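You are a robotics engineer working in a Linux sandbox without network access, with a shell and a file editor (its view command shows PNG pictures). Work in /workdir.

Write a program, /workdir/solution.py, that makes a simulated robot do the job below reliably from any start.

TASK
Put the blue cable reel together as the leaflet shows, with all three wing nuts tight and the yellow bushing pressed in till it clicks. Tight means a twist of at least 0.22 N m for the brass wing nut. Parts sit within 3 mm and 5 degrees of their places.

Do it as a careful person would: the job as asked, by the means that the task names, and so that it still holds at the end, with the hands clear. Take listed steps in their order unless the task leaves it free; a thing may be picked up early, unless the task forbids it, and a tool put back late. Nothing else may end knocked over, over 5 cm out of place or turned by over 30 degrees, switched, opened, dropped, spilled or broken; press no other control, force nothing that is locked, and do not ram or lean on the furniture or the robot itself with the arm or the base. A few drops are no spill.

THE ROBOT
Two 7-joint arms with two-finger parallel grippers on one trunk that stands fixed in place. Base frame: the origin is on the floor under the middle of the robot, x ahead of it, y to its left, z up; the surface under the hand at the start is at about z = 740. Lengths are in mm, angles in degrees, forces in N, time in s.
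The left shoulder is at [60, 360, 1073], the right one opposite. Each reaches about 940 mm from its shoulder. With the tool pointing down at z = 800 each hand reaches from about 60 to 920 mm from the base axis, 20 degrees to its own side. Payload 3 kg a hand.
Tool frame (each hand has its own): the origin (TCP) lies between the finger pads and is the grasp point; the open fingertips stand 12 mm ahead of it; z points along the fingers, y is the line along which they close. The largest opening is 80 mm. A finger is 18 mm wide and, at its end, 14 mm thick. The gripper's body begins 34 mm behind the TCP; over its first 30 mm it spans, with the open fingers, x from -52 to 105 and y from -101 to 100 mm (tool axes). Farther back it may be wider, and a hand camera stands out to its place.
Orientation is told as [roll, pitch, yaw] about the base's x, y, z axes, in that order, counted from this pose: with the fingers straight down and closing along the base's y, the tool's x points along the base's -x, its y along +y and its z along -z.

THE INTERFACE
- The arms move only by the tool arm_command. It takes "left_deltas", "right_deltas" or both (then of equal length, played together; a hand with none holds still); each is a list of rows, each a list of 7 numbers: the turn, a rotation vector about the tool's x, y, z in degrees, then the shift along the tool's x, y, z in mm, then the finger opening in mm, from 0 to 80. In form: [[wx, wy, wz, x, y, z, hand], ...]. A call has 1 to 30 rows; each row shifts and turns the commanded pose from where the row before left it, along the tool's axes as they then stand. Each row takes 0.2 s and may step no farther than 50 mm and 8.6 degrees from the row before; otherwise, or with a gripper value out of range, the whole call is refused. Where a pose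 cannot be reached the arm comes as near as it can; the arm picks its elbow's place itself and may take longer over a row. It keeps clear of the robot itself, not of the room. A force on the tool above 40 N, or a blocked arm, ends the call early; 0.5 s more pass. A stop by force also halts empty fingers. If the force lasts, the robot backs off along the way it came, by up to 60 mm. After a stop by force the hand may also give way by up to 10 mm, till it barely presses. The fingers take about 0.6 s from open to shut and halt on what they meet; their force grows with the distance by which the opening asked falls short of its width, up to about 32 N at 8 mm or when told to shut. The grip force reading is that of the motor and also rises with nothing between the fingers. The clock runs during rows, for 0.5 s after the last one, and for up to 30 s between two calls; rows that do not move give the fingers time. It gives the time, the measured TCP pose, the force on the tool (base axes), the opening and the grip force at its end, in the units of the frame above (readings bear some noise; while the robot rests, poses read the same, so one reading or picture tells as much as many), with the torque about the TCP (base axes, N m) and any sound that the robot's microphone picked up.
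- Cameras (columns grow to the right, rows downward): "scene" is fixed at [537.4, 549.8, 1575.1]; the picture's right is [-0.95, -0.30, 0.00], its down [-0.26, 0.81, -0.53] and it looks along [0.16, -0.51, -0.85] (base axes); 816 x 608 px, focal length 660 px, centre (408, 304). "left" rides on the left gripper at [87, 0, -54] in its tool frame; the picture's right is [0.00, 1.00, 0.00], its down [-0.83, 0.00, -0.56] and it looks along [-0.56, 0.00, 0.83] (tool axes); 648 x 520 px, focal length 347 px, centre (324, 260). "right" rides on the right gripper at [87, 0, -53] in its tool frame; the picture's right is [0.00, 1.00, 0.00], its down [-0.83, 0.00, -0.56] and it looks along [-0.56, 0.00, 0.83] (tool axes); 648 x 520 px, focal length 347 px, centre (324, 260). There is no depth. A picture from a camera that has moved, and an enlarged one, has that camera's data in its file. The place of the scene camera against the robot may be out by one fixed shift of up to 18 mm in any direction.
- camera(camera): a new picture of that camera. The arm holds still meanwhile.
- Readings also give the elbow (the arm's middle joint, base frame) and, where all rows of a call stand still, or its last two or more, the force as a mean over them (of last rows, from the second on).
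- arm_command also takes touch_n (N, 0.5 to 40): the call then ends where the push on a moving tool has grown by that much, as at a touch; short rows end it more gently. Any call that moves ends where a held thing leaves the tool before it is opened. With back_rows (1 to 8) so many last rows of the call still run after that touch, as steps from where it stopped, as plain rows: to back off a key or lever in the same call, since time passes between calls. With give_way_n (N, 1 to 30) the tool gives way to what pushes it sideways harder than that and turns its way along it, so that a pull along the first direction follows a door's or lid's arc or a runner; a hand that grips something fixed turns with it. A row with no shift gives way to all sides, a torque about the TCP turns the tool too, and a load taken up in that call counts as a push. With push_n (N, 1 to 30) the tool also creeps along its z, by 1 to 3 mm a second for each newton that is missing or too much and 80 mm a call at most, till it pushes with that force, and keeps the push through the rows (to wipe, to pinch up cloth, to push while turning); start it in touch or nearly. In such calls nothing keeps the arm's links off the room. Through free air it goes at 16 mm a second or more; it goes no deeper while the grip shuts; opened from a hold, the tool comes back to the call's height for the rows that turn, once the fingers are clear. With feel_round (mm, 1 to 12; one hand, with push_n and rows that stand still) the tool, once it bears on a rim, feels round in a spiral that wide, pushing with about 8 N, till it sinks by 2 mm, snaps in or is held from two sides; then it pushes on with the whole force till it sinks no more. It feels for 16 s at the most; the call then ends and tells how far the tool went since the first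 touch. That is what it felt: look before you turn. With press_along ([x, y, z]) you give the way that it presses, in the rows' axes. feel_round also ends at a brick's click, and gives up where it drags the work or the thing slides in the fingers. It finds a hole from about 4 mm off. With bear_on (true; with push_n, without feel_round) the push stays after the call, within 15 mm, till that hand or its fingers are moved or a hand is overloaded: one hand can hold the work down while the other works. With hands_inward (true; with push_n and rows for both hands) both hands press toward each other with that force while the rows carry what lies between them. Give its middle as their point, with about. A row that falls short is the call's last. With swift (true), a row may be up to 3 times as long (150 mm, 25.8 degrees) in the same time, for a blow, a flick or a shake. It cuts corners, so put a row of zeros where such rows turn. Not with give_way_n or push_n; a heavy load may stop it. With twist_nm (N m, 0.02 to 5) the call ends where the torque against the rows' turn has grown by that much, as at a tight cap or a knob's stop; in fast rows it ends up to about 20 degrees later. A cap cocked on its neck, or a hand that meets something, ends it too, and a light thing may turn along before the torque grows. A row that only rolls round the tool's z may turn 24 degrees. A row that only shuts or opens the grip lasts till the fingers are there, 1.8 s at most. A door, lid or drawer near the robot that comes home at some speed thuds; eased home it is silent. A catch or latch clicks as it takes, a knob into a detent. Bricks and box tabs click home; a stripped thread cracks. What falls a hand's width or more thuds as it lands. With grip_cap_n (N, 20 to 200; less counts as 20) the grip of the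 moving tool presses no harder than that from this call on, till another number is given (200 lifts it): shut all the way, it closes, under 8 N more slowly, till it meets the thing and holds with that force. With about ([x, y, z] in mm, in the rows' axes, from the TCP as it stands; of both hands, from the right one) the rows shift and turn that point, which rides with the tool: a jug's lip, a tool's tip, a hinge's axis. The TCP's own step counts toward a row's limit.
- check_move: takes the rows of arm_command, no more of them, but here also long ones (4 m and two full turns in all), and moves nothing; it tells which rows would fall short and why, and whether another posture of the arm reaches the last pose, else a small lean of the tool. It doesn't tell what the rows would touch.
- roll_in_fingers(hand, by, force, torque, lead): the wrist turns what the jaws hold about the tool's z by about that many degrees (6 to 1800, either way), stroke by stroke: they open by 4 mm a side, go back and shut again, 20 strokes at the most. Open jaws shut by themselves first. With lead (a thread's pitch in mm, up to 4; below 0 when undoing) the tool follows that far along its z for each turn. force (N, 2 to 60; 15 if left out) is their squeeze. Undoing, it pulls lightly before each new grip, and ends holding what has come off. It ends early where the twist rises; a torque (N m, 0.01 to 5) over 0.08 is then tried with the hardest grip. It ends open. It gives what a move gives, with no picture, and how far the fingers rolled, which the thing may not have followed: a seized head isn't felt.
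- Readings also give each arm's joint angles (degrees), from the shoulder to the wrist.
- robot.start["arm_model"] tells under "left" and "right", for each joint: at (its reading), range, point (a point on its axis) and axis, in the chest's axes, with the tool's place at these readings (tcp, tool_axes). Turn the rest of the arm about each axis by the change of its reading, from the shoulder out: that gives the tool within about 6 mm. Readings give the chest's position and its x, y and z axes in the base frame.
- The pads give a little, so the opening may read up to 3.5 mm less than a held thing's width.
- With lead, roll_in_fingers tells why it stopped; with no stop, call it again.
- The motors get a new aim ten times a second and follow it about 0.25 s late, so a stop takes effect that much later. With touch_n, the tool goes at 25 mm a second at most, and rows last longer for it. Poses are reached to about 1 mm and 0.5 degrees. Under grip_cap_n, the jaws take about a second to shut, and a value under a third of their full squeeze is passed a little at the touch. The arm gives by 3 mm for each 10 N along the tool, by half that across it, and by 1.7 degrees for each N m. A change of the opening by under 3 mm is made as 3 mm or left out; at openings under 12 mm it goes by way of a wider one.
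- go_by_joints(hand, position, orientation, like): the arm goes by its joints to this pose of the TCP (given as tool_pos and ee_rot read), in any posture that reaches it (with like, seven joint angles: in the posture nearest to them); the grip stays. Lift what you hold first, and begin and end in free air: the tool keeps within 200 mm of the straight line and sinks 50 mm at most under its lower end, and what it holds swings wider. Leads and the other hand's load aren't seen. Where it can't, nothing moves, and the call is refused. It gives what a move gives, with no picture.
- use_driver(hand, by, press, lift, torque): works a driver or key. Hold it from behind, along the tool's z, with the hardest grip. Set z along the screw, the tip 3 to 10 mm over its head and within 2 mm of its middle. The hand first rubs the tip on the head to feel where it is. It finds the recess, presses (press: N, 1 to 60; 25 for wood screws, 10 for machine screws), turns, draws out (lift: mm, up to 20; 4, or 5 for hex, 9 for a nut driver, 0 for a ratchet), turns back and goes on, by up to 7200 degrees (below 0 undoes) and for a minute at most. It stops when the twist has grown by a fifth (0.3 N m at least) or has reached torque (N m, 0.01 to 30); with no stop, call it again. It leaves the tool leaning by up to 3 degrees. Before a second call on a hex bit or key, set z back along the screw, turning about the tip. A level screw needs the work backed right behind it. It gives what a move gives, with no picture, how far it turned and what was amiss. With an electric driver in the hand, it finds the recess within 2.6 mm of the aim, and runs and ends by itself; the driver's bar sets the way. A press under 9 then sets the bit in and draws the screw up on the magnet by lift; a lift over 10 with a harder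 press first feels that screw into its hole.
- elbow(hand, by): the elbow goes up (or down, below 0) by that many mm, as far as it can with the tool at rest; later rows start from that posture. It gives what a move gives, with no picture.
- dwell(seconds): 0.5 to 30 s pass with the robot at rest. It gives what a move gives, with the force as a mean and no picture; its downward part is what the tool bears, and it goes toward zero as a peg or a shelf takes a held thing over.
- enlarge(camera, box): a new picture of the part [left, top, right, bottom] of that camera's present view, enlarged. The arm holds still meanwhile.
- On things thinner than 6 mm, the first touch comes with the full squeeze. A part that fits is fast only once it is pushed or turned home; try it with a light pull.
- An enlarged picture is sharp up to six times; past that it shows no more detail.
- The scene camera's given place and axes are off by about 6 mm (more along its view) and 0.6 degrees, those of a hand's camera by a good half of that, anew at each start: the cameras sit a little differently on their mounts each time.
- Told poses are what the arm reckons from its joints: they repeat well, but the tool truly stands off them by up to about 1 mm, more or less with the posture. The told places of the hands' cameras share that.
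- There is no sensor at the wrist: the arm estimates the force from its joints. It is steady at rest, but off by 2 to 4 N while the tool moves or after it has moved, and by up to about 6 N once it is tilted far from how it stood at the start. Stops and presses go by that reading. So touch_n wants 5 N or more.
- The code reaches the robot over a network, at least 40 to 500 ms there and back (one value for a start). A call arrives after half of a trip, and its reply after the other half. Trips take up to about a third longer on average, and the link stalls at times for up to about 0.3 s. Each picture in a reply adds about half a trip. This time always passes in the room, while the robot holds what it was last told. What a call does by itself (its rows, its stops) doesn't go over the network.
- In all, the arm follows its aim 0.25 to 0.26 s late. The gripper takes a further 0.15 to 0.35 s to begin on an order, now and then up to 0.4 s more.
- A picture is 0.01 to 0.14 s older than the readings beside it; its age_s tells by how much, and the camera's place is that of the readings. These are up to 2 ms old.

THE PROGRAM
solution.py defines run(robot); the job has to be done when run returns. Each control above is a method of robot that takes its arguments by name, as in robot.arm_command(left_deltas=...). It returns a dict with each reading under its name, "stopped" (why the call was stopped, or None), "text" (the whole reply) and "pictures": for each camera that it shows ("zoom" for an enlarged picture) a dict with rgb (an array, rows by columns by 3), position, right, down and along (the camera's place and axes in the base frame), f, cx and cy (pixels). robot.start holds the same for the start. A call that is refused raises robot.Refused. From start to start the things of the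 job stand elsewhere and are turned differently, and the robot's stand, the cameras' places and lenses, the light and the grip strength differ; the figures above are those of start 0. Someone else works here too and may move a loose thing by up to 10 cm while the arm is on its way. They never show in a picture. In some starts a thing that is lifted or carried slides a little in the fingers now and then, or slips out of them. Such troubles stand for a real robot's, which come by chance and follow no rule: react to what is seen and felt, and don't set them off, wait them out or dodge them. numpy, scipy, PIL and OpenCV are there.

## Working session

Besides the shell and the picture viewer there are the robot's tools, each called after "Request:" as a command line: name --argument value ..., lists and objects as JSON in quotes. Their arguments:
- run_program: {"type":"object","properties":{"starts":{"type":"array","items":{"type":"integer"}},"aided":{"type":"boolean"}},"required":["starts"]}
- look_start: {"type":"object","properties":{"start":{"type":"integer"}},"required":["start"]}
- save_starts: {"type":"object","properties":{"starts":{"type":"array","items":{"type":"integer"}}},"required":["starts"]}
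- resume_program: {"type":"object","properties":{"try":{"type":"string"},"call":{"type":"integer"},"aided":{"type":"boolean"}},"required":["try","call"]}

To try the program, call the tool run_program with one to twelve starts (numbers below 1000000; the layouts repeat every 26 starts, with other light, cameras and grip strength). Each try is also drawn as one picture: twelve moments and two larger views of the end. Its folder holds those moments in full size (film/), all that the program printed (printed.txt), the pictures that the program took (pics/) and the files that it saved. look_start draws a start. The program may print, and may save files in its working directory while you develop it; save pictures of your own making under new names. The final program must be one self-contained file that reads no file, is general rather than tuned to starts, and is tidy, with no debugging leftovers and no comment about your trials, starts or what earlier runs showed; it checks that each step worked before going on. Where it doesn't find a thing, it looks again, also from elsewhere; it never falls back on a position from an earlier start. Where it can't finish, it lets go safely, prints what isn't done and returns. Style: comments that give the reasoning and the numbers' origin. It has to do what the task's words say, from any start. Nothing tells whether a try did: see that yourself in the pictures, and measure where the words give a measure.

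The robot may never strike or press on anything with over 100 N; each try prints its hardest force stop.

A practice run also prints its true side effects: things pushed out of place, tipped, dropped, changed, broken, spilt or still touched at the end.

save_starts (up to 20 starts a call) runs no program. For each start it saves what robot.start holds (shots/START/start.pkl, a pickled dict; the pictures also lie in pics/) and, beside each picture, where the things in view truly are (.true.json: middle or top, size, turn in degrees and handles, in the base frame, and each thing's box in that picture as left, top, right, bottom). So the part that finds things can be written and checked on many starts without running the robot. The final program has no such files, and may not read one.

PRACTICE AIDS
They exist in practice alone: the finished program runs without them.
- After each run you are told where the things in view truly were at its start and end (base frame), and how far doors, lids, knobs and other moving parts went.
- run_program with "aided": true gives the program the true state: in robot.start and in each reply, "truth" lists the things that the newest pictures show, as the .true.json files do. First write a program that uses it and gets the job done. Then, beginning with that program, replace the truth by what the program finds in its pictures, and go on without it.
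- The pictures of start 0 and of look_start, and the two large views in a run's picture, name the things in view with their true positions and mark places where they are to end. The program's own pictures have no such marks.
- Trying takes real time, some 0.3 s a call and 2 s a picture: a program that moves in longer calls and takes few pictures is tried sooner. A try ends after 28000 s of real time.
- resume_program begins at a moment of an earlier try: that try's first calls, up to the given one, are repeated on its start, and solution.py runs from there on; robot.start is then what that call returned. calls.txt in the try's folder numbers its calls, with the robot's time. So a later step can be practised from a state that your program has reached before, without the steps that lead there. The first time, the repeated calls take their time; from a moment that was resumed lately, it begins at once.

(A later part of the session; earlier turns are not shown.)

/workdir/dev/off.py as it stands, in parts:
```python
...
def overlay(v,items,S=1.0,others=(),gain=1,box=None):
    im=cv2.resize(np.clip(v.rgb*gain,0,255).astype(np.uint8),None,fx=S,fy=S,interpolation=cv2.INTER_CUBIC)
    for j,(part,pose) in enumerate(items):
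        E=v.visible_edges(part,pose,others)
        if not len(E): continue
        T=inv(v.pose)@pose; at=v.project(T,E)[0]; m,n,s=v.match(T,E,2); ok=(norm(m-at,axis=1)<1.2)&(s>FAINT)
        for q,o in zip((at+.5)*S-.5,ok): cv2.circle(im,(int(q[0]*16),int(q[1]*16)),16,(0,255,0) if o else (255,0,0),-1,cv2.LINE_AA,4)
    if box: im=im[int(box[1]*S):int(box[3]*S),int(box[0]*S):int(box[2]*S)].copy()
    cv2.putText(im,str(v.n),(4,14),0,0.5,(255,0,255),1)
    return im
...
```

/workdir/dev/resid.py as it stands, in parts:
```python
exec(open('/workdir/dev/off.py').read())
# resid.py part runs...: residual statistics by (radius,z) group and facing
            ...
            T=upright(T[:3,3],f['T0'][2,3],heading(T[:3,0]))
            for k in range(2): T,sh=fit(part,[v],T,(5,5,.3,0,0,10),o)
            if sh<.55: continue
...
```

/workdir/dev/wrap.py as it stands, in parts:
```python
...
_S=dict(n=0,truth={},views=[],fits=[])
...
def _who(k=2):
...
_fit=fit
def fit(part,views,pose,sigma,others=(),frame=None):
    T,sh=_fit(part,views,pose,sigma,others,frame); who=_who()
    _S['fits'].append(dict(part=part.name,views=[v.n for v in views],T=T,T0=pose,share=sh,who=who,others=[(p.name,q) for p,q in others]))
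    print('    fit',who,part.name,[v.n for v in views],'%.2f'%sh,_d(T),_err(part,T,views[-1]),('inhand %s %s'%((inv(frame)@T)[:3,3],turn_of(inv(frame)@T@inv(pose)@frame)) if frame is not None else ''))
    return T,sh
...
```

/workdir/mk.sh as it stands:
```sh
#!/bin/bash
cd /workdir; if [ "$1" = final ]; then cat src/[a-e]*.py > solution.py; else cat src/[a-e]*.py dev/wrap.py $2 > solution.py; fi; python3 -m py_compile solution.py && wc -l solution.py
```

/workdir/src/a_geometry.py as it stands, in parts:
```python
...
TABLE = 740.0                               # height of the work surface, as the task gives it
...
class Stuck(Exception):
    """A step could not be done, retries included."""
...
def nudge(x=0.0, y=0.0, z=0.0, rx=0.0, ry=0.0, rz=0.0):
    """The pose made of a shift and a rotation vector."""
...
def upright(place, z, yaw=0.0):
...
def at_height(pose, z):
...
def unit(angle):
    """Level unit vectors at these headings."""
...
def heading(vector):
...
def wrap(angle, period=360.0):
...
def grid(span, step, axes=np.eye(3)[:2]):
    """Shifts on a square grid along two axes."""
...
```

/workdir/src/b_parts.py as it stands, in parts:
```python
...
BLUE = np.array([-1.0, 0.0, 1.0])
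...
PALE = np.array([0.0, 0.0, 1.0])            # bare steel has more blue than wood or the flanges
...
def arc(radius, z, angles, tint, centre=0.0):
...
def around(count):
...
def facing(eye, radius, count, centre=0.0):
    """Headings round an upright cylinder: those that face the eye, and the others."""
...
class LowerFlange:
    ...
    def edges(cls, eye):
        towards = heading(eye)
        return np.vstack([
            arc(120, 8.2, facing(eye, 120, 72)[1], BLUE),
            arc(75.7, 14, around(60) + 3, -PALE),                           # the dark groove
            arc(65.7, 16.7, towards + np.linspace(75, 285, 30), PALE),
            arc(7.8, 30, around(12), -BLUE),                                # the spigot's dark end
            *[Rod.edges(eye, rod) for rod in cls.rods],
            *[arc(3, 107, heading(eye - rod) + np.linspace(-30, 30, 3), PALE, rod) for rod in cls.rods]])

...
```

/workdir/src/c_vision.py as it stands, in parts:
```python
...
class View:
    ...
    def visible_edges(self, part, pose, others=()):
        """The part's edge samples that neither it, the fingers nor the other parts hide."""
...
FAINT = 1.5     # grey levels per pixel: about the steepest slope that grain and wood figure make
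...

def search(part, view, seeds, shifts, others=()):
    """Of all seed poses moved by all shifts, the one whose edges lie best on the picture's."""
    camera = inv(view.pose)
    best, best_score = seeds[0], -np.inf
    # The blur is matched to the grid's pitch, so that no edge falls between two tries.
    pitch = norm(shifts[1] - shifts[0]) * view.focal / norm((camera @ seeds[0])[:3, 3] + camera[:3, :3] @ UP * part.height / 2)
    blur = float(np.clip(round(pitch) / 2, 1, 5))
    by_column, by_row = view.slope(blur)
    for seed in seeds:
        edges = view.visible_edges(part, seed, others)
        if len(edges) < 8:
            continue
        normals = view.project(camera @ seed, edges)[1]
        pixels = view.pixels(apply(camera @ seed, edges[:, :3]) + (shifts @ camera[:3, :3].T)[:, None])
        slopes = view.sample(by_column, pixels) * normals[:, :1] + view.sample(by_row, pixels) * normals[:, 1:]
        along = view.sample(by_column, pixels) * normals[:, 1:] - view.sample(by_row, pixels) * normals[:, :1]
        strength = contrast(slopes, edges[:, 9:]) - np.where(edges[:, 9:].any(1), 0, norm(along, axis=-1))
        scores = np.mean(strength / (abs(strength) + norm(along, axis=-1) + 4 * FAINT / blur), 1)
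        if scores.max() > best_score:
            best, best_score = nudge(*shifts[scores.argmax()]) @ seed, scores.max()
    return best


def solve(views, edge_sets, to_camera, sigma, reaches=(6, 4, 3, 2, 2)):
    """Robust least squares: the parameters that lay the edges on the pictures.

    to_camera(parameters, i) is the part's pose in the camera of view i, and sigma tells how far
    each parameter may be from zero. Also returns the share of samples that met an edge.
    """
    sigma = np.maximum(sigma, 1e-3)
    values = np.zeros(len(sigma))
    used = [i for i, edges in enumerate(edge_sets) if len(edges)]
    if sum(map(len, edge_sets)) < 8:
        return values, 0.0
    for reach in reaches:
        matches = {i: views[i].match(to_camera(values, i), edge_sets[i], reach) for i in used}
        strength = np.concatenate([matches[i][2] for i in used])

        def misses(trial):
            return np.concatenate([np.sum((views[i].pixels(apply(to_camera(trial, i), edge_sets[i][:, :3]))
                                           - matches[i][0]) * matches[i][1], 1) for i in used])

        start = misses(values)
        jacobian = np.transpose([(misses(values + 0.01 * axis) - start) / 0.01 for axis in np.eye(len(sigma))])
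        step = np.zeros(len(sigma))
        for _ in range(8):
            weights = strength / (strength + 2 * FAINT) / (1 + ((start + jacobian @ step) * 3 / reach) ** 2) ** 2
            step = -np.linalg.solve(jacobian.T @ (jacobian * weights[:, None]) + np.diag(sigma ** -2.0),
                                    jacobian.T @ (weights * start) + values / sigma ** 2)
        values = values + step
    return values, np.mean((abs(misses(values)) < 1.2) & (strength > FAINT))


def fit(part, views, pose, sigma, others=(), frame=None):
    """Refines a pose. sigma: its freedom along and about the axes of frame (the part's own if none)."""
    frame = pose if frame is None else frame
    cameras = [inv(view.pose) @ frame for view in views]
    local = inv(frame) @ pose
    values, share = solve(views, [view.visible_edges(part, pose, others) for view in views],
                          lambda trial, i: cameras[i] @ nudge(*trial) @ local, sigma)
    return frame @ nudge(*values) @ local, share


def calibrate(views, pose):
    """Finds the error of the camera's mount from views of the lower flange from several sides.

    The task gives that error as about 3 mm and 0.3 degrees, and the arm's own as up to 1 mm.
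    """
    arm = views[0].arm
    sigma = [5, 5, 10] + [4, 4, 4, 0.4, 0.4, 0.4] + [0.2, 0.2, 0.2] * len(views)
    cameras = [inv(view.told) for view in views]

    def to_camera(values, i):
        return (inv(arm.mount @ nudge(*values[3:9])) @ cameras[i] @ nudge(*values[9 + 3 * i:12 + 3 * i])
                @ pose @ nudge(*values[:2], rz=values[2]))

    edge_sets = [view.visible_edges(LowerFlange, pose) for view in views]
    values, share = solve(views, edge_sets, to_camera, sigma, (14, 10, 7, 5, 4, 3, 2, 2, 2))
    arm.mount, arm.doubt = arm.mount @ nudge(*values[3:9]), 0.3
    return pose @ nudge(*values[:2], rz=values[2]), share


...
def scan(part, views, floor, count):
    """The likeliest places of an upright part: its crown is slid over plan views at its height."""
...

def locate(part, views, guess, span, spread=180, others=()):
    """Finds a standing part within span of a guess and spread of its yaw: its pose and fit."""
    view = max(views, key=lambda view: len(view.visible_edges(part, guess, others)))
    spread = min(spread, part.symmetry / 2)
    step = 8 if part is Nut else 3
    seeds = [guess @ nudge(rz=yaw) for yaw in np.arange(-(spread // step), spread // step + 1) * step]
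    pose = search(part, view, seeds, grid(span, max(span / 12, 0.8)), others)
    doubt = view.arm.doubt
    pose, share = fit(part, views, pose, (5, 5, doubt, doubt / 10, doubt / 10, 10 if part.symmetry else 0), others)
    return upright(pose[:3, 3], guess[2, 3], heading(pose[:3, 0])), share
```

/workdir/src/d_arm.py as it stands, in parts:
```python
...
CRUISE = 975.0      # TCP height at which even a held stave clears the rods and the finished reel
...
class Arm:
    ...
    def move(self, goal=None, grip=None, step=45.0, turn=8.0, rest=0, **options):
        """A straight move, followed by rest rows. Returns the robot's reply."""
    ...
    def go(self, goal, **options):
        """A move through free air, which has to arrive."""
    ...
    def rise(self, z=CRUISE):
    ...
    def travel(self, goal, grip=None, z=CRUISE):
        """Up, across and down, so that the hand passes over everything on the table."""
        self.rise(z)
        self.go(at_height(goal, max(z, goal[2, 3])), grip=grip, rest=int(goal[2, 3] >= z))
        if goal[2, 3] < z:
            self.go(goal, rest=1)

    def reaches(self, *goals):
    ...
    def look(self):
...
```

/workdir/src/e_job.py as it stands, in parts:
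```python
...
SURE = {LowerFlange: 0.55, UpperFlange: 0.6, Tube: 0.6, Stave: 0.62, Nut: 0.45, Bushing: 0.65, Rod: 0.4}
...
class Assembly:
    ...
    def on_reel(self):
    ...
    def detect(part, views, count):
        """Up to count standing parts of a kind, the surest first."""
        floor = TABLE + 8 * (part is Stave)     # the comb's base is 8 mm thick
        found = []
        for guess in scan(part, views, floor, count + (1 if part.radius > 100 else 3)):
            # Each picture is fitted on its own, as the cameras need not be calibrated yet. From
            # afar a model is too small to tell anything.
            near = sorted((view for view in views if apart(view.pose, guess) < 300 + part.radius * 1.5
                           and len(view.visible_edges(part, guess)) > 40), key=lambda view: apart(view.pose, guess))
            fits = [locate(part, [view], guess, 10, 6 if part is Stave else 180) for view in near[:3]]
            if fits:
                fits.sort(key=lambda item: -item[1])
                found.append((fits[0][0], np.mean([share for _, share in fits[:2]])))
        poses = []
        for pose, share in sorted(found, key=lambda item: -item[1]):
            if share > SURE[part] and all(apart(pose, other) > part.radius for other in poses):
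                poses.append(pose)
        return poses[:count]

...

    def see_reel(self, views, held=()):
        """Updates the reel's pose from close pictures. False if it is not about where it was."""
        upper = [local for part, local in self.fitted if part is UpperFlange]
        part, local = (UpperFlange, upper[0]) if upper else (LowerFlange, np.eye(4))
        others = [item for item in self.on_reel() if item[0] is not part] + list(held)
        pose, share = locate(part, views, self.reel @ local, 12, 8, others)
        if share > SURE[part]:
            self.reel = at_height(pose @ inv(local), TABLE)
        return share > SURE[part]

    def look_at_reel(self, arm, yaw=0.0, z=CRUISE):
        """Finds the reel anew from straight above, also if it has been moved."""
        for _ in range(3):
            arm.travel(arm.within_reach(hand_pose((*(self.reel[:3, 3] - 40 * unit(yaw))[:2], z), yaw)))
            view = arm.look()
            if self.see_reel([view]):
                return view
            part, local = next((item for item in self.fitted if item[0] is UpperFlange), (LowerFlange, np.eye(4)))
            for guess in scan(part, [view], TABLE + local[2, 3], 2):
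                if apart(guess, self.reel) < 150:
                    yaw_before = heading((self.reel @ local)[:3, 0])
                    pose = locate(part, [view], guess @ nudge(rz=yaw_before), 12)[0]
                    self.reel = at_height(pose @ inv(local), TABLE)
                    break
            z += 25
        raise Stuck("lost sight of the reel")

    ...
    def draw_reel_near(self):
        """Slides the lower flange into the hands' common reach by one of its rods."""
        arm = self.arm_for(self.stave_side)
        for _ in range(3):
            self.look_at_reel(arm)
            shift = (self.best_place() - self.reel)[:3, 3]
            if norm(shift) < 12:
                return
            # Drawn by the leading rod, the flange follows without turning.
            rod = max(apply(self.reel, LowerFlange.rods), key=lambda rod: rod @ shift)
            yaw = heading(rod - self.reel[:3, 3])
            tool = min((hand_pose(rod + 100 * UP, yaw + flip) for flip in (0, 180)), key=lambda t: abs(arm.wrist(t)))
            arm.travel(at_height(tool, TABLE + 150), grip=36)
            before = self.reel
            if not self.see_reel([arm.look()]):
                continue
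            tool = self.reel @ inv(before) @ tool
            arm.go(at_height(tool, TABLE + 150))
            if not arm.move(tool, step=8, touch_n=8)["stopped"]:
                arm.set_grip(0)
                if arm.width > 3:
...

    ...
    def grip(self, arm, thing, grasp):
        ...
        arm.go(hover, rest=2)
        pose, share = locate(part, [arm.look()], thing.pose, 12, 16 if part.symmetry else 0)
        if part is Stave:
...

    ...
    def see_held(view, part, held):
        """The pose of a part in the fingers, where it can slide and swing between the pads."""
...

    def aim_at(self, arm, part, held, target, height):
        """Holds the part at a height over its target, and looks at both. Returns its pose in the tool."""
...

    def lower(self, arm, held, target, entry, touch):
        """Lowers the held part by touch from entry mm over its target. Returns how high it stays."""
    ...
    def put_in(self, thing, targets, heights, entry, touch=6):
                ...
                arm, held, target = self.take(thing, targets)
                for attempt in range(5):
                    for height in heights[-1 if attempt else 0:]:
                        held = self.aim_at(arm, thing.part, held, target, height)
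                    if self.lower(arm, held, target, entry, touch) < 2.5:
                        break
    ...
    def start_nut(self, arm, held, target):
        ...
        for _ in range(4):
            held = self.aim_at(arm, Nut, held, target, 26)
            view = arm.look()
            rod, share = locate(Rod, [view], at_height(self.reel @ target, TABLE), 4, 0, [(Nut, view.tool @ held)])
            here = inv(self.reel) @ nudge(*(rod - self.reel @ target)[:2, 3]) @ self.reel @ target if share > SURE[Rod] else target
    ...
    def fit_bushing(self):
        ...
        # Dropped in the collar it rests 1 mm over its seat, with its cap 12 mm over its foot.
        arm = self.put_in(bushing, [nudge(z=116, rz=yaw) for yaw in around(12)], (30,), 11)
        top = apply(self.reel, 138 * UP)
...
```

```bash
cd /workdir && python3 - <<'EOF'
def sub(f,a,b):
    s=open(f).read(); assert a in s,(f,a); open(f,'w').write(s.replace(a,b))
def between(f,a,b,new):
    s=open(f).read(); i=s.index(a); j=s.index(b,i); open(f,'w').write(s[:i]+new+s[j:])
B,C,D,E='src/b_parts.py','src/c_vision.py','src/d_arm.py','src/e_job.py'
sub(B,'''        towards = heading(eye)
        return np.vstack([
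            arc(120, 8.2, facing(eye, 120, 72)[1], BLUE),
            arc(75.7, 14, around(60) + 3, -PALE),                           # the dark groove
            arc(65.7, 16.7, towards + np.linspace(75, 285, 30), PALE),
            arc(7.8, 30, around(12), -BLUE),''','''        # The groove is dark. Its outer wall's chamfer is lit only where it faces the eye.
        angles = around(60) + 3
        steepness = (unit(angles) @ eye - 76) / eye[2]
        return np.vstack([
            arc(120, 8.2, facing(eye, 120, 72)[1], BLUE),
            arc(75.7, 14, angles[steepness < -0.25], -PALE),
            arc(77.3, 16.7, angles[steepness > 0], -PALE),
            arc(65.7, 16.7, heading(eye) + np.linspace(75, 285, 30), PALE),
            arc(7.6, 30, around(12), -BLUE),''')
sub(B,'arc(3, 107, heading','arc(3, 107.3, heading')
sub(C,'def solve(views, edge_sets, to_camera, sigma, reaches=(6, 4, 3, 2, 2)):','def solve(views, edge_sets, to_camera, sigma):')
sub(C,'''    for reach in reaches:
''','''    for reach in (14, 10, 8, 6, 4, 3, 2, 2) if views[0].arm.doubt > 1 else (6, 4, 3, 2, 2):
''')
sub(C,'to_camera, sigma, (14, 10, 7, 5, 4, 3, 2, 2, 2))','to_camera, sigma)')
sub(C,'(strength > FAINT))','(strength > 2 * FAINT))')
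between(C,'def locate(','\n\n\n' if False else '    return upright(pose[:3, 3], guess','''def locate(part, view, guess, span, spread=180, others=()):
    """Finds a standing part within span of a guess and spread of its yaw: its pose and fit."""
    spread, step, doubt = min(spread, part.symmetry / 2), 8 if part is Nut else 3, view.arm.doubt
    seeds = [guess @ nudge(rz=yaw) for yaw in np.arange(-(spread // step), spread // step + 1) * step]
    sigma = 5, 5, doubt, doubt / 10, doubt / 10, 10 if part.symmetry else 0
    pose, share = max((fit(part, view, start, sigma, others) for start in
                       (guess, search(part, view, seeds, grid(span, max(span / 12, 0.8)), others))),
                      key=lambda result: result[1])
''')
between(C,'def fit(','\n\n\n','''def fit(part, view, pose, sigma, others=(), frame=None):
    """Refines a pose. sigma: its freedom along and about the axes of frame (the part's own if none)."""
    frame = pose if frame is None else frame
    camera, local = inv(view.pose) @ frame, inv(frame) @ pose
    values, share = solve([view], [view.visible_edges(part, pose, others)],
                          lambda trial, _: camera @ nudge(*trial) @ local, sigma)
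    return frame @ nudge(*values) @ local, share''')
s=open(E).read()
s=s.replace('part, [view], ','part, view, ').replace('Rod, [view]','Rod, view').replace('part, [arm.look()]','part, arm.look()').replace('see_reel([arm.look()])','see_reel(arm.look())').replace('see_reel([view]','see_reel(view')
open(E,'w').write(s)
between(E,'    def see_reel(','    def look_at_reel','''    def top_flange(self):
        """The flange by which the reel is seen from above, and its pose in the reel's frame."""
        return next((item for item in self.fitted if item[0] is UpperFlange), (LowerFlange, np.eye(4)))

    def see_reel(self, view, held=(), close=False):
        """Updates the reel's pose from a picture. False if it is not about where it was.

        From close by too little of it is seen to search for it; then it is only trimmed.
        """
        part, local = self.top_flange()
        others = [item for item in self.on_reel() if item[0] is not part] + list(held)
        if close:
            pose, share = fit(part, view, self.reel @ local, (0.5, 0.5, 0.3, 0, 0, 0.1), others)
        else:
            pose, share = locate(part, view, self.reel @ local, 12, 9, others)
        if share > SURE[part]:
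            self.reel = at_height(pose @ inv(local), TABLE)
        return share > SURE[part] - 0.2 * close

''')
sub(E,'''            part, local = next((item for item in self.fitted if item[0] is UpperFlange), (LowerFlange, np.eye(4)))
''','''            part, local = self.top_flange()
''')
sub(E,'scan(part, view, TABLE','scan(part, [view], TABLE')
sub(E,'''        pose, share = locate(part, arm.look(), thing.pose, 12, 16 if part.symmetry else 0)
        if part is Stave:
            pose, share = fit(part, arm.look(), pose, (2, 2, 1, 1.5, 1.5, 3))
''','''        view = arm.look()
        pose, share = locate(part, view, thing.pose, 12, 16)
        if part is Stave:       # it may lean in the comb
            pose, share = fit(part, view, pose, (2, 2, 0.3, 0.3, 1.5, 3))
''')
between(E,'    def aim_at(','    def lower(','''    def aim_at(self, arm, part, held, target, heights):
        """Brings the held part over its target, stopping at each height to look at both.

        Returns the part's pose in the tool's frame, and the last picture.
        """
        for _ in range(3):
            arm.travel(nudge(z=heights[0]) @ self.reel @ target @ inv(held))
            for height in heights:
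                if height < heights[0]:
                    arm.go(nudge(z=heights[0]) @ self.reel @ target @ inv(held))
                    arm.move(nudge(z=height) @ self.reel @ target @ inv(held), step=10, rest=2, touch_n=8)
                view = arm.look()
                held = self.see_held(view, part, held)
                # The upper flange hides the reel, which was looked at just before it was fetched.
                if part is not UpperFlange and not self.see_reel(view, [(part, view.tool @ held)], height < 50):
                    self.look_at_reel(arm)
                    break
            else:
                return held, view
        raise Stuck("lost sight of the reel")

''')
sub(E,'''                for attempt in range(5):
                    for height in heights[-1 if attempt else 0:]:
                        held = self.aim_at(arm, thing.part, held, target, height)
''','''                for _ in range(5):
                    held, _ = self.aim_at(arm, thing.part, held, target, heights)
''')
sub(E,'''            held = self.aim_at(arm, Nut, held, target, 26)
            view = arm.look()
''','''            held, view = self.aim_at(arm, Nut, held, target, (90, 26))
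''')
sub(E,'around(12)], (30,), 11)','around(12)], (80, 26), 11)')
sub(D,'''        self.rise(z)
        self.go(at_height(goal, max(z, goal[2, 3])), grip=grip, rest=int(goal[2, 3] >= z))
        if goal[2, 3] < z:
            self.go(goal, rest=1)
''','''        z = max(z, goal[2, 3]) if goal[2, 3] < z - 30 or goal[2, 3] > z else goal[2, 3]
        self.rise(min(z, CRUISE))
        self.go(at_height(goal, z), grip=grip, rest=1)
        if goal[2, 3] < z:
            self.go(goal, rest=1)
''')
W='dev/wrap.py'
sub(W,'''def fit(part,views,pose,sigma,others=(),frame=None):
    T,sh=_fit(part,views,pose,sigma,others,frame); who=_who()''','''def fit(part,view,pose,sigma,others=(),frame=None):
    T,sh=_fit(part,view,pose,sigma,others,frame); who=_who(); views=[view]
    if _S['fits'] and _S['fits'][-1]['views']==[view.n] and abs(_S['fits'][-1]['T']-T).max()<.3: return T,sh''')
sub('dev/resid.py','fit(part,[v]','fit(part,v')
sub('dev/off.py','(s>FAINT)','(s>2*FAINT)')
EOF
./mk.sh
```

```text
1259 solution.py
```

Request:
run_program --starts '[0]' --aided true

```text
start 0: the program ran to its end; ended at 151 s after 77 calls; force stops 0; side effects: none; picture: runs/021_start0/film.png
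truly, at the start (base frame, mm): lower reel flange middle [765.0, 8.0, 801.0], turned -101.0 degrees; barrel stave middle [698.0, 344.0, 795.0], turned -73.0 degrees; barrel stave middle [759.0, 362.0, 795.0], turned -73.0 degrees; barrel stave middle [819.0, 381.0, 795.0], turned -73.0 degrees; barrel stave middle [729.0, 244.0, 795.0], turned -73.0 degrees; barrel stave middle [789.0, 263.0, 795.0], turned -73.0 degrees; barrel stave middle [849.0, 281.0, 795.0], turned -73.0 degrees; axle tube middle [620.0, 215.0, 785.0], turned -95.0 degrees; upper reel flange middle [829.0, -282.0, 755.0], turned -84.0 degrees; axle bushing middle [652.0, -250.0, 751.0], turned -75.0 degrees; brass wing nut middle [578.0, 243.0, 749.0], turned -91.0 degrees; brass wing nut middle [566.0, 371.0, 749.0], turned -105.0 degrees; brass wing nut middle [648.0, -346.0, 749.0], turned -108.0 degrees; stave comb middle [775.0, 313.0, 752.0], turned -73.0 degrees
truly, at the end (base frame, mm): lower reel flange middle [699.0, 39.0, 801.0], turned -93.0 degrees; barrel stave middle [698.0, 344.0, 795.0], turned -73.0 degrees; barrel stave middle [759.0, 362.0, 795.0], turned -73.0 degrees; barrel stave middle [819.0, 381.0, 795.0], turned -73.0 degrees; barrel stave middle [729.0, 244.0, 795.0], turned -73.0 degrees; barrel stave middle [789.0, 263.0, 795.0], turned -73.0 degrees; barrel stave middle [849.0, 281.0, 795.0], turned -73.0 degrees; axle tube middle [640.0, 170.0, 761.0], turned -164.0 degrees; upper reel flange middle [829.0, -282.0, 755.0], turned -84.0 degrees; axle bushing middle [652.0, -250.0, 751.0], turned -75.0 degrees; brass wing nut middle [578.0, 243.0, 749.0], turned -91.0 degrees; brass wing nut middle [566.0, 371.0, 749.0], turned -105.0 degrees; brass wing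 nut middle [648.0, -346.0, 749.0], turned -108.0 degrees; stave comb middle [775.0, 313.0, 752.0], turned -73.0 degrees
.6 -132.8   24.5] y0.0 truetilt 97 
    fit locate<detect axle tube [65] 0.32 [663.   40.7 740. ] y-0.0 t0.0 ERR [  23.  -129.3   24.5] y0.0 truetilt 97 
    fit locate<detect axle tube [61] 0.26 [671.8  33.4 740. ] y-0.0 t0.0 ERR [  31.8 -136.6   24.5] y0.0 truetilt 97 
    fit locate<detect axle tube [61] 0.27 [659.2  48.5 740. ] y0.0 t0.0 ERR [  19.2 -121.5   24.5] y0.0 truetilt 97 
68 l look_round<find_again [ 510.1  334.6 1014.8] y0.3 l0.3 f [ 1.1 -0.2 -1. ] m-0.10 w 80.1 q7 1 t134 
70 l look_round<find_again [ 597.7  462.8 1015.8] y-79.9 l0.1 f [ 0.2 -0.1  0.4] m0.02 w 80.1 q7 -91 t138 
    fit locate<detect axle tube [67] 0.04 [886.3 226.5 740. ] y-0.0 t0.0 ERR [246.3  56.5  24.5] y0.0 truetilt 97 
    fit locate<detect axle tube [67] 0.14 [891.  233.2 740. ] y0.0 t0.0 ERR [251.   63.2  24.5] y0.0 truetilt 97 
    fit locate<detect axle tube [67] 0.21 [881.5 255.4 740. ] y0.0 t0.0 ERR [241.5  85.4  24.5] y0.0 truetilt 97 
    fit locate<detect axle tube [67] 0.24 [877.3 245.6 740. ] y0.0 t0.0 ERR [237.3  75.6  24.5] y0.0 truetilt 97 
72 l look_round<find_again [ 509.6   94.7 1014.1] y0.2 l0.0 f [ 1.2 -0.1 -0.7] m-0.15 w 80.1 q7 30 t142 
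74 l look_round<find_again [ 597.5  223.7 1015.3] y-80.1 l0.1 f [-0.3 -0.7  0.4] m-0.07 w 80.1 q7 -65 t145 
    fit locate<detect axle tube [67] 0.04 [886.4 226.5 740. ] y-0.0 t0.0 ERR [246.4  56.5  24.5] y0.0 truetilt 97 
    fit locate<detect axle tube [67] 0.14 [891.  233.2 740. ] y0.0 t0.0 ERR [251.   63.2  24.5] y0.0 truetilt 97 
    fit locate<detect axle tube [65] 0.12 [718.2  71.  740. ] y-0.0 t0.0 ERR [ 78.2 -99.   24.5] y0.0 truetilt 97 
    fit locate<detect axle tube [65] 0.15 [719.   79.9 740. ] y-0.0 t0.0 ERR [ 79.  -90.1  24.5] y0.0 truetilt 97 
    fit locate<detect axle tube [75] 0.24 [720.4  67.8 740. ] y-0.0 t0.0 ERR [  80.4 -102.2   24.5] y0.0 truetilt 97 
    fit locate<detect axle tube [75] 0.27 [728.7  66.3 740. ] y-0.0 t0.0 ERR [  88.7 -103.7   24.5] y0.0 truetilt 97 
    fit locate<detect axle tube [73] 0.21 [719.9  74.4 740. ] y0.0 t0.0 ERR [ 79.9 -95.6  24.5] y0.0 truetilt 97 
    fit locate<detect axle tube [73] 0.20 [713.   82.1 740. ] y-0.0 t0.0 ERR [ 73.  -87.9  24.5] y0.0 truetilt 97 
Stopped: lost the axle tube. Not done: axle tube, drawing the lower flange near, staves, upper flange, wing nuts, bushing.
76 l park<run [479.7 399.2 999.7] y-0.0 l0.2 f [ 1.5 -0.1  0.2] m-0.03 w 80.1 q7 -7 t149 
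77 r park<run [ 480.1 -399.2 1000. ] y-0.1 l0.1 f [ 0.3  1.5 -1.2] m-0.10 w 80.1 q7 -8 t151
```

```bash
cd /workdir; ls; ls runs | tail -5; wc -l src/*.py dev/*.py; grep -v "<detect" runs/021_start0/printed.txt | tail -60 | cut -c1-260
```

```text
__pycache__
dev
lay.py
mk.sh
pics
runs
shots
solution.py
src
start0
017_start0
018_start0
019_start0
020_start0
021_start0
   83 src/a_geometry.py
  208 src/b_parts.py
  219 src/c_vision.py
  129 src/d_arm.py
  560 src/e_job.py
   35 dev/base0.py
   49 dev/base1.py
   41 dev/g1.py
   16 dev/g2.py
   28 dev/g3.py
   55 dev/g4.py
   82 dev/geo.py
   11 dev/mont.py
   35 dev/off.py
   22 dev/resid.py
   12 dev/show.py
   15 dev/t1.py
   17 dev/t2.py
   18 dev/t3.py
    8 dev/t4.py
   60 dev/wrap.py
 1703 total
12 l draw_reel_near<run [728.9  47.9 975.4] y-41.4 l0.2 f [ 0.8 -1.1  0.1] m0.01 w 35.7 q7 -13 t34 
13 l draw_reel_near<run [728.9  47.3 889.7] y-41.3 l0.2 f [ 2.1 -0.3 -0.4] m-0.09 w 35.7 q7 -12 t35 
    fit locate<see_reel lower flange [14] 0.94 [769.3   8.4 738.5] y19.0 t0.2 ERR [ 4.   0.5 -1.5] y-0.0 truetilt 0 
15 l draw_reel_near<run [728.8  43.9 890. ] y-40.8 l0.2 f [ 1.7 -0.4 -0.4] m-0.06 w 35.7 q7 -11 t37 
16 l draw_reel_near<run [728.5  44.3 841. ] y-40.8 l0.2 f [ 1.4 -1.8 -0.3] m-0.09 w 35.7 q7 -11 t40 
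17 l draw_reel_near<run [728.3  43.9 841.2] y-40.8 l0.3 f [ 0.9 -1.1 -0.2] m-0.10 w 5.6 q7 -11 t42 
18 l draw_reel_near<run [654.5  66.9 840.2] y-40.8 l0.2 f [ 1.9 -0.1 -0.3] m-0.08 w 5.6 q7 -9 t46 
19 l draw_reel_near<run [654.5  66.8 840.3] y-40.8 l0.2 f [ 1.  -0.2 -0.3] m-0.10 w 29.4 q7 -9 t47 
20 l look_at_reel<draw_reel_near [654.5  66.7 975.1] y-40.8 l0.2 f [ 0.9 -1.  -1.4] m-0.03 w 29.4 q7 -11 t49 
21 l look_at_reel<draw_reel_near [655.1  31.1 975.4] y0.0 l0.1 f [ 0.3 -0.5  0.9] m-0.17 w 29.4 q7 30 t51 
    fit locate<see_reel lower flange [22] 0.93 [702.   43.  738.1] y26.7 t0.4 ERR [ 2.7  3.7 -1.9] y-0.3 truetilt 0 
23 l park<arm_for [ 481.1  400.5 1000.8] y-0.1 l0.1 f [ 0.8 -0.7 -0.5] m-0.03 w 29.4 q7 -2 t56 
24 r look_at_reel<calibrate_cameras [679.   75.5 950. ] y-54.8 l0.2 f [-1.6 -0.2  0.1] m-0.03 w 80.1 q7 88 t60 
    fit locate<see_reel lower flange [25] 0.88 [694.9  41.5 746.7] y27.5 t0.3 ERR [-4.3  2.8  6.7] y0.5 truetilt 0 
26 r look_at_reel<calibrate_cameras [678.8  75.3 974.6] y-54.7 l0.2 f [-0.6  0.2 -0.5] m0.06 w 80.1 q7 88 t62 
27 r look_at_reel<calibrate_cameras [658.9  25.2 975.2] y24.9 l0.2 f [ 0.7  1.7 -0.1] m0.11 w 80.1 q7 10 t65 
    fit locate<see_reel lower flange [28] 0.91 [695.4  38.3 747.2] y27.4 t0.5 ERR [-4.  -1.   7.2] y0.4 truetilt 0 
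29 r look_at_reel<calibrate_cameras [708.7   0.7 975.3] y109.9 l0.3 f [-1.2  0.9  0.5] m0.06 w 80.1 q7 -73 t68 
30 r look_at_reel<calibrate_cameras [708.9   0.4 929.9] y109.8 l0.3 f [-0.3  1.   1.1] m0.21 w 80.1 q7 -73 t70 
    fit locate<see_reel lower flange [31] 0.94 [698.9  38.  747.2] y27.4 t0.5 ERR [-0.  -1.5  7.2] y0.4 truetilt 0 
32 r look_at_reel<calibrate_cameras [708.8   0.6 959.8] y109.8 l0.3 f [ 1.   0.  -0.5] m0.16 w 80.1 q7 -73 t71 
33 r look_at_reel<calibrate_cameras [721.2  34.9 959.9] y-170.0 l0.2 f [-0.2  0.1 -0.3] m-0.13 w 80.1 q7 -148 t74 
    fit locate<see_reel lower flange [34] 0.95 [699.6  41.2 747. ] y27.6 t0.3 ERR [0.9 2.1 7. ] y0.6 truetilt 0 
    CAL right 0.93 [0.1 0.1 7.6] [0.42, 0.16, -0.12] [697.2  40.1 740. ] y27.7 t0.0 ERR [-1.8  1.1  0. ] y0.7 truetilt 0
35 r park<arm_for [721.4  35.1 974.8] y-170.1 l0.2 f [0.4 0.7 0.5] m-0.08 w 80.1 q7 -148 t76 
36 r park<arm_for [ 480.4 -400.9  999.1] y-0.2 l0.1 f [ 0.1 -0.3 -0.2] m0.11 w 80.1 q7 -8 t82 
37 l look_at_reel<calibrate_cameras [673.1   6.6 948.9] y54.8 l0.1 f [ 0.6 -1.2  0.1] m-0.06 w 29.4 q7 86 t85 
    fit locate<see_reel lower flange [38] 0.92 [697.9  44.8 738.5] y27.1 t0.4 ERR [-1.2  5.4 -1.5] y0.1 truetilt 0 
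39 l look_at_reel<calibrate_cameras [673.    7.1 974.7] y54.8 l0.1 f [ 0.1 -1.2 -0.7] m0.06 w 29.4 q7 86 t86 
40 l look_at_reel<calibrate_cameras [661.8  62.1 975.5] y-25.2 l0.1 f [ 0.7 -0.8  0.4] m-0.13 w 29.4 q7 6 t89 
    fit locate<see_reel lower flange [41] 0.88 [702.6  40.9 738.2] y27.3 t0.2 ERR [ 3.4  1.8 -1.8] y0.3 truetilt 0 
42 l look_at_reel<calibrate_cameras [716.8  78.5 974.7] y-110.2 l0.2 f [ 0.5 -0.8  0. ] m-0.12 w 29.4 q7 -77 t93 
43 l look_at_reel<calibrate_cameras [715.6  79.  930.4] y-110.1 l0.2 f [0.4 0.3 0.2] m-0.11 w 29.4 q7 -76 t94 
    fit locate<see_reel lower flange [44] 0.90 [699.7  35.6 738.6] y27.2 t0.3 ERR [ 0.9 -3.1 -1.4] y0.2 truetilt 0 
45 l look_at_reel<calibrate_cameras [716.1  78.8 959.8] y-110.0 l0.1 f [-0.2 -1.  -1.2] m-0.11 w 29.4 q7 -76 t95 
46 l look_at_reel<calibrate_cameras [739.7  28.8 960.4] y169.9 l0.1 f [ 1.1 -0.3 -0.1] m-0.14 w 29.4 q7 -151 t98 
    fit locate<see_reel lower flange [47] 0.93 [694.1  38.  738.6] y27.2 t0.4 ERR [-4.5 -1.1 -1.4] y0.2 truetilt 0 
    CAL left 0.90 [-2.5 -0.5 -3. ] [0.32, -0.06, -0.01] [698.1  40.  740. ] y27.2 t0.0 ERR [-0.9  1.   0. ] y0.2 truetilt 0
49 l grip<take [740.1  28.2 974.7] y170.0 l0.2 f [ 0.4 -0.4 -1.2] m0.02 w 29.4 q7 -151 t100 
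50 l grip<take [622.4 213.  975. ] y-59.9 l0.3 f [ 0.4 -0.6  0.3] m-0.09 w 55.6 q7 -41 t105 
51 l grip<take [622.8 212.7 862.7] y-60.1 l0.1 f [ 1.  -1.1 -0.5] m-0.07 w 55.6 q7 -36 t106 
    fit locate<grip axle tube [52] 0.86 [619.9 214.9 739.9] y-0.0 t0.0 ERR [-0.1 -0.1  0.4] y0.0 truetilt 0 
53 l grip<take [619.5 214.9 849.7] y-60.1 l0.2 f [ 1.  -0.6  0.8] m-0.05 w 55.6 q7 -36 t108 
54 l grip<take [619.3 214.9 822.6] y-60.1 l0.2 f [ 1.2 -0.8  0.4] m0.03 w 55.6 q7 -35 t110 
55 l grip<take [619.2 214.9 822.8] y-59.9 l0.2 f [ 1.1 -0.4 -0.2] m-0.04 w 31.5 q7 -34 t112 
56 l take<put_in [619.2 214.9 847.2] y-59.9 l0.2 f [ 0.4 -0.8 -1.3] m-0.32 w 31.5 q7 -35 t113 
57 l aim_at<put_in [619.9 215.1 954.7] y-59.9 l0.3 f [ 1.8 -1.3 -0.8] m-0.09 w 31.5 q7 -40 t115 
58 l aim_at<put_in [692.4  54.9 954.5] y-62.3 l0.5 f [-0.2 -0.3  0.3] m-0.02 w 0.0 q7 -28 t116 heard: thud stopped in row 5 (left hand): the held thing left the tool; the commanded pose is now the measured one
59 l look_round<find_again [692.5  55.1 974.7] y-62.3 l0.5 f [ 0.3 -0.7 -1.1] m-0.18 w 0.0 q7 -28 t117 
60 l look_round<find_again [ 509.3  214.4 1015.4] y0.3 l0.0 f [ 0.9 -0.3 -0.7] m-0.10 w 80.1 q7 15 t120 
62 l look_round<find_again [ 597.8  343.2 1015.1] y-80.1 l0.1 f [ 0.6 -1.4 -0.7] m-0.07 w 80.1 q7 -78 t123 
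64 l look_round<find_again [ 580.   214.4 1015.2] y0.0 l0.2 f [ 0.5 -0.7  0.4] m0.05 w 80.1 q7 16 t127 
66 l look_round<find_again [ 667.1  343.4 1015.4] y-79.9 l0.1 f [-0.7 -0.1 -1. ] m-0.13 w 80.1 q7 -76 t131 
68 l look_round<find_again [ 510.1  334.6 1014.8] y0.3 l0.3 f [ 1.1 -0.2 -1. ] m-0.10 w 80.1 q7 1 t134 
70 l look_round<find_again [ 597.7  462.8 1015.8] y-79.9 l0.1 f [ 0.2 -0.1  0.4] m0.02 w 80.1 q7 -91 t138 
72 l look_round<find_again [ 509.6   94.7 1014.1] y0.2 l0.0 f [ 1.2 -0.1 -0.7] m-0.15 w 80.1 q7 30 t142 
74 l look_round<find_again [ 597.5  223.7 1015.3] y-80.1 l0.1 f [-0.3 -0.7  0.4] m-0.07 w 80.1 q7 -65 t145 
Stopped: lost the axle tube. Not done: axle tube, drawing the lower flange near, staves, upper flange, wing nuts, bushing.
76 l park<run [479.7 399.2 999.7] y-0.0 l0.2 f [ 1.5 -0.1  0.2] m-0.03 w 80.1 q7 -7 t149 
77 r park<run [ 480.1 -399.2 1000. ] y-0.1 l0.1 f [ 0.3  1.5 -1.2] m-0.10 w 80.1 q7 -8 t151 
```

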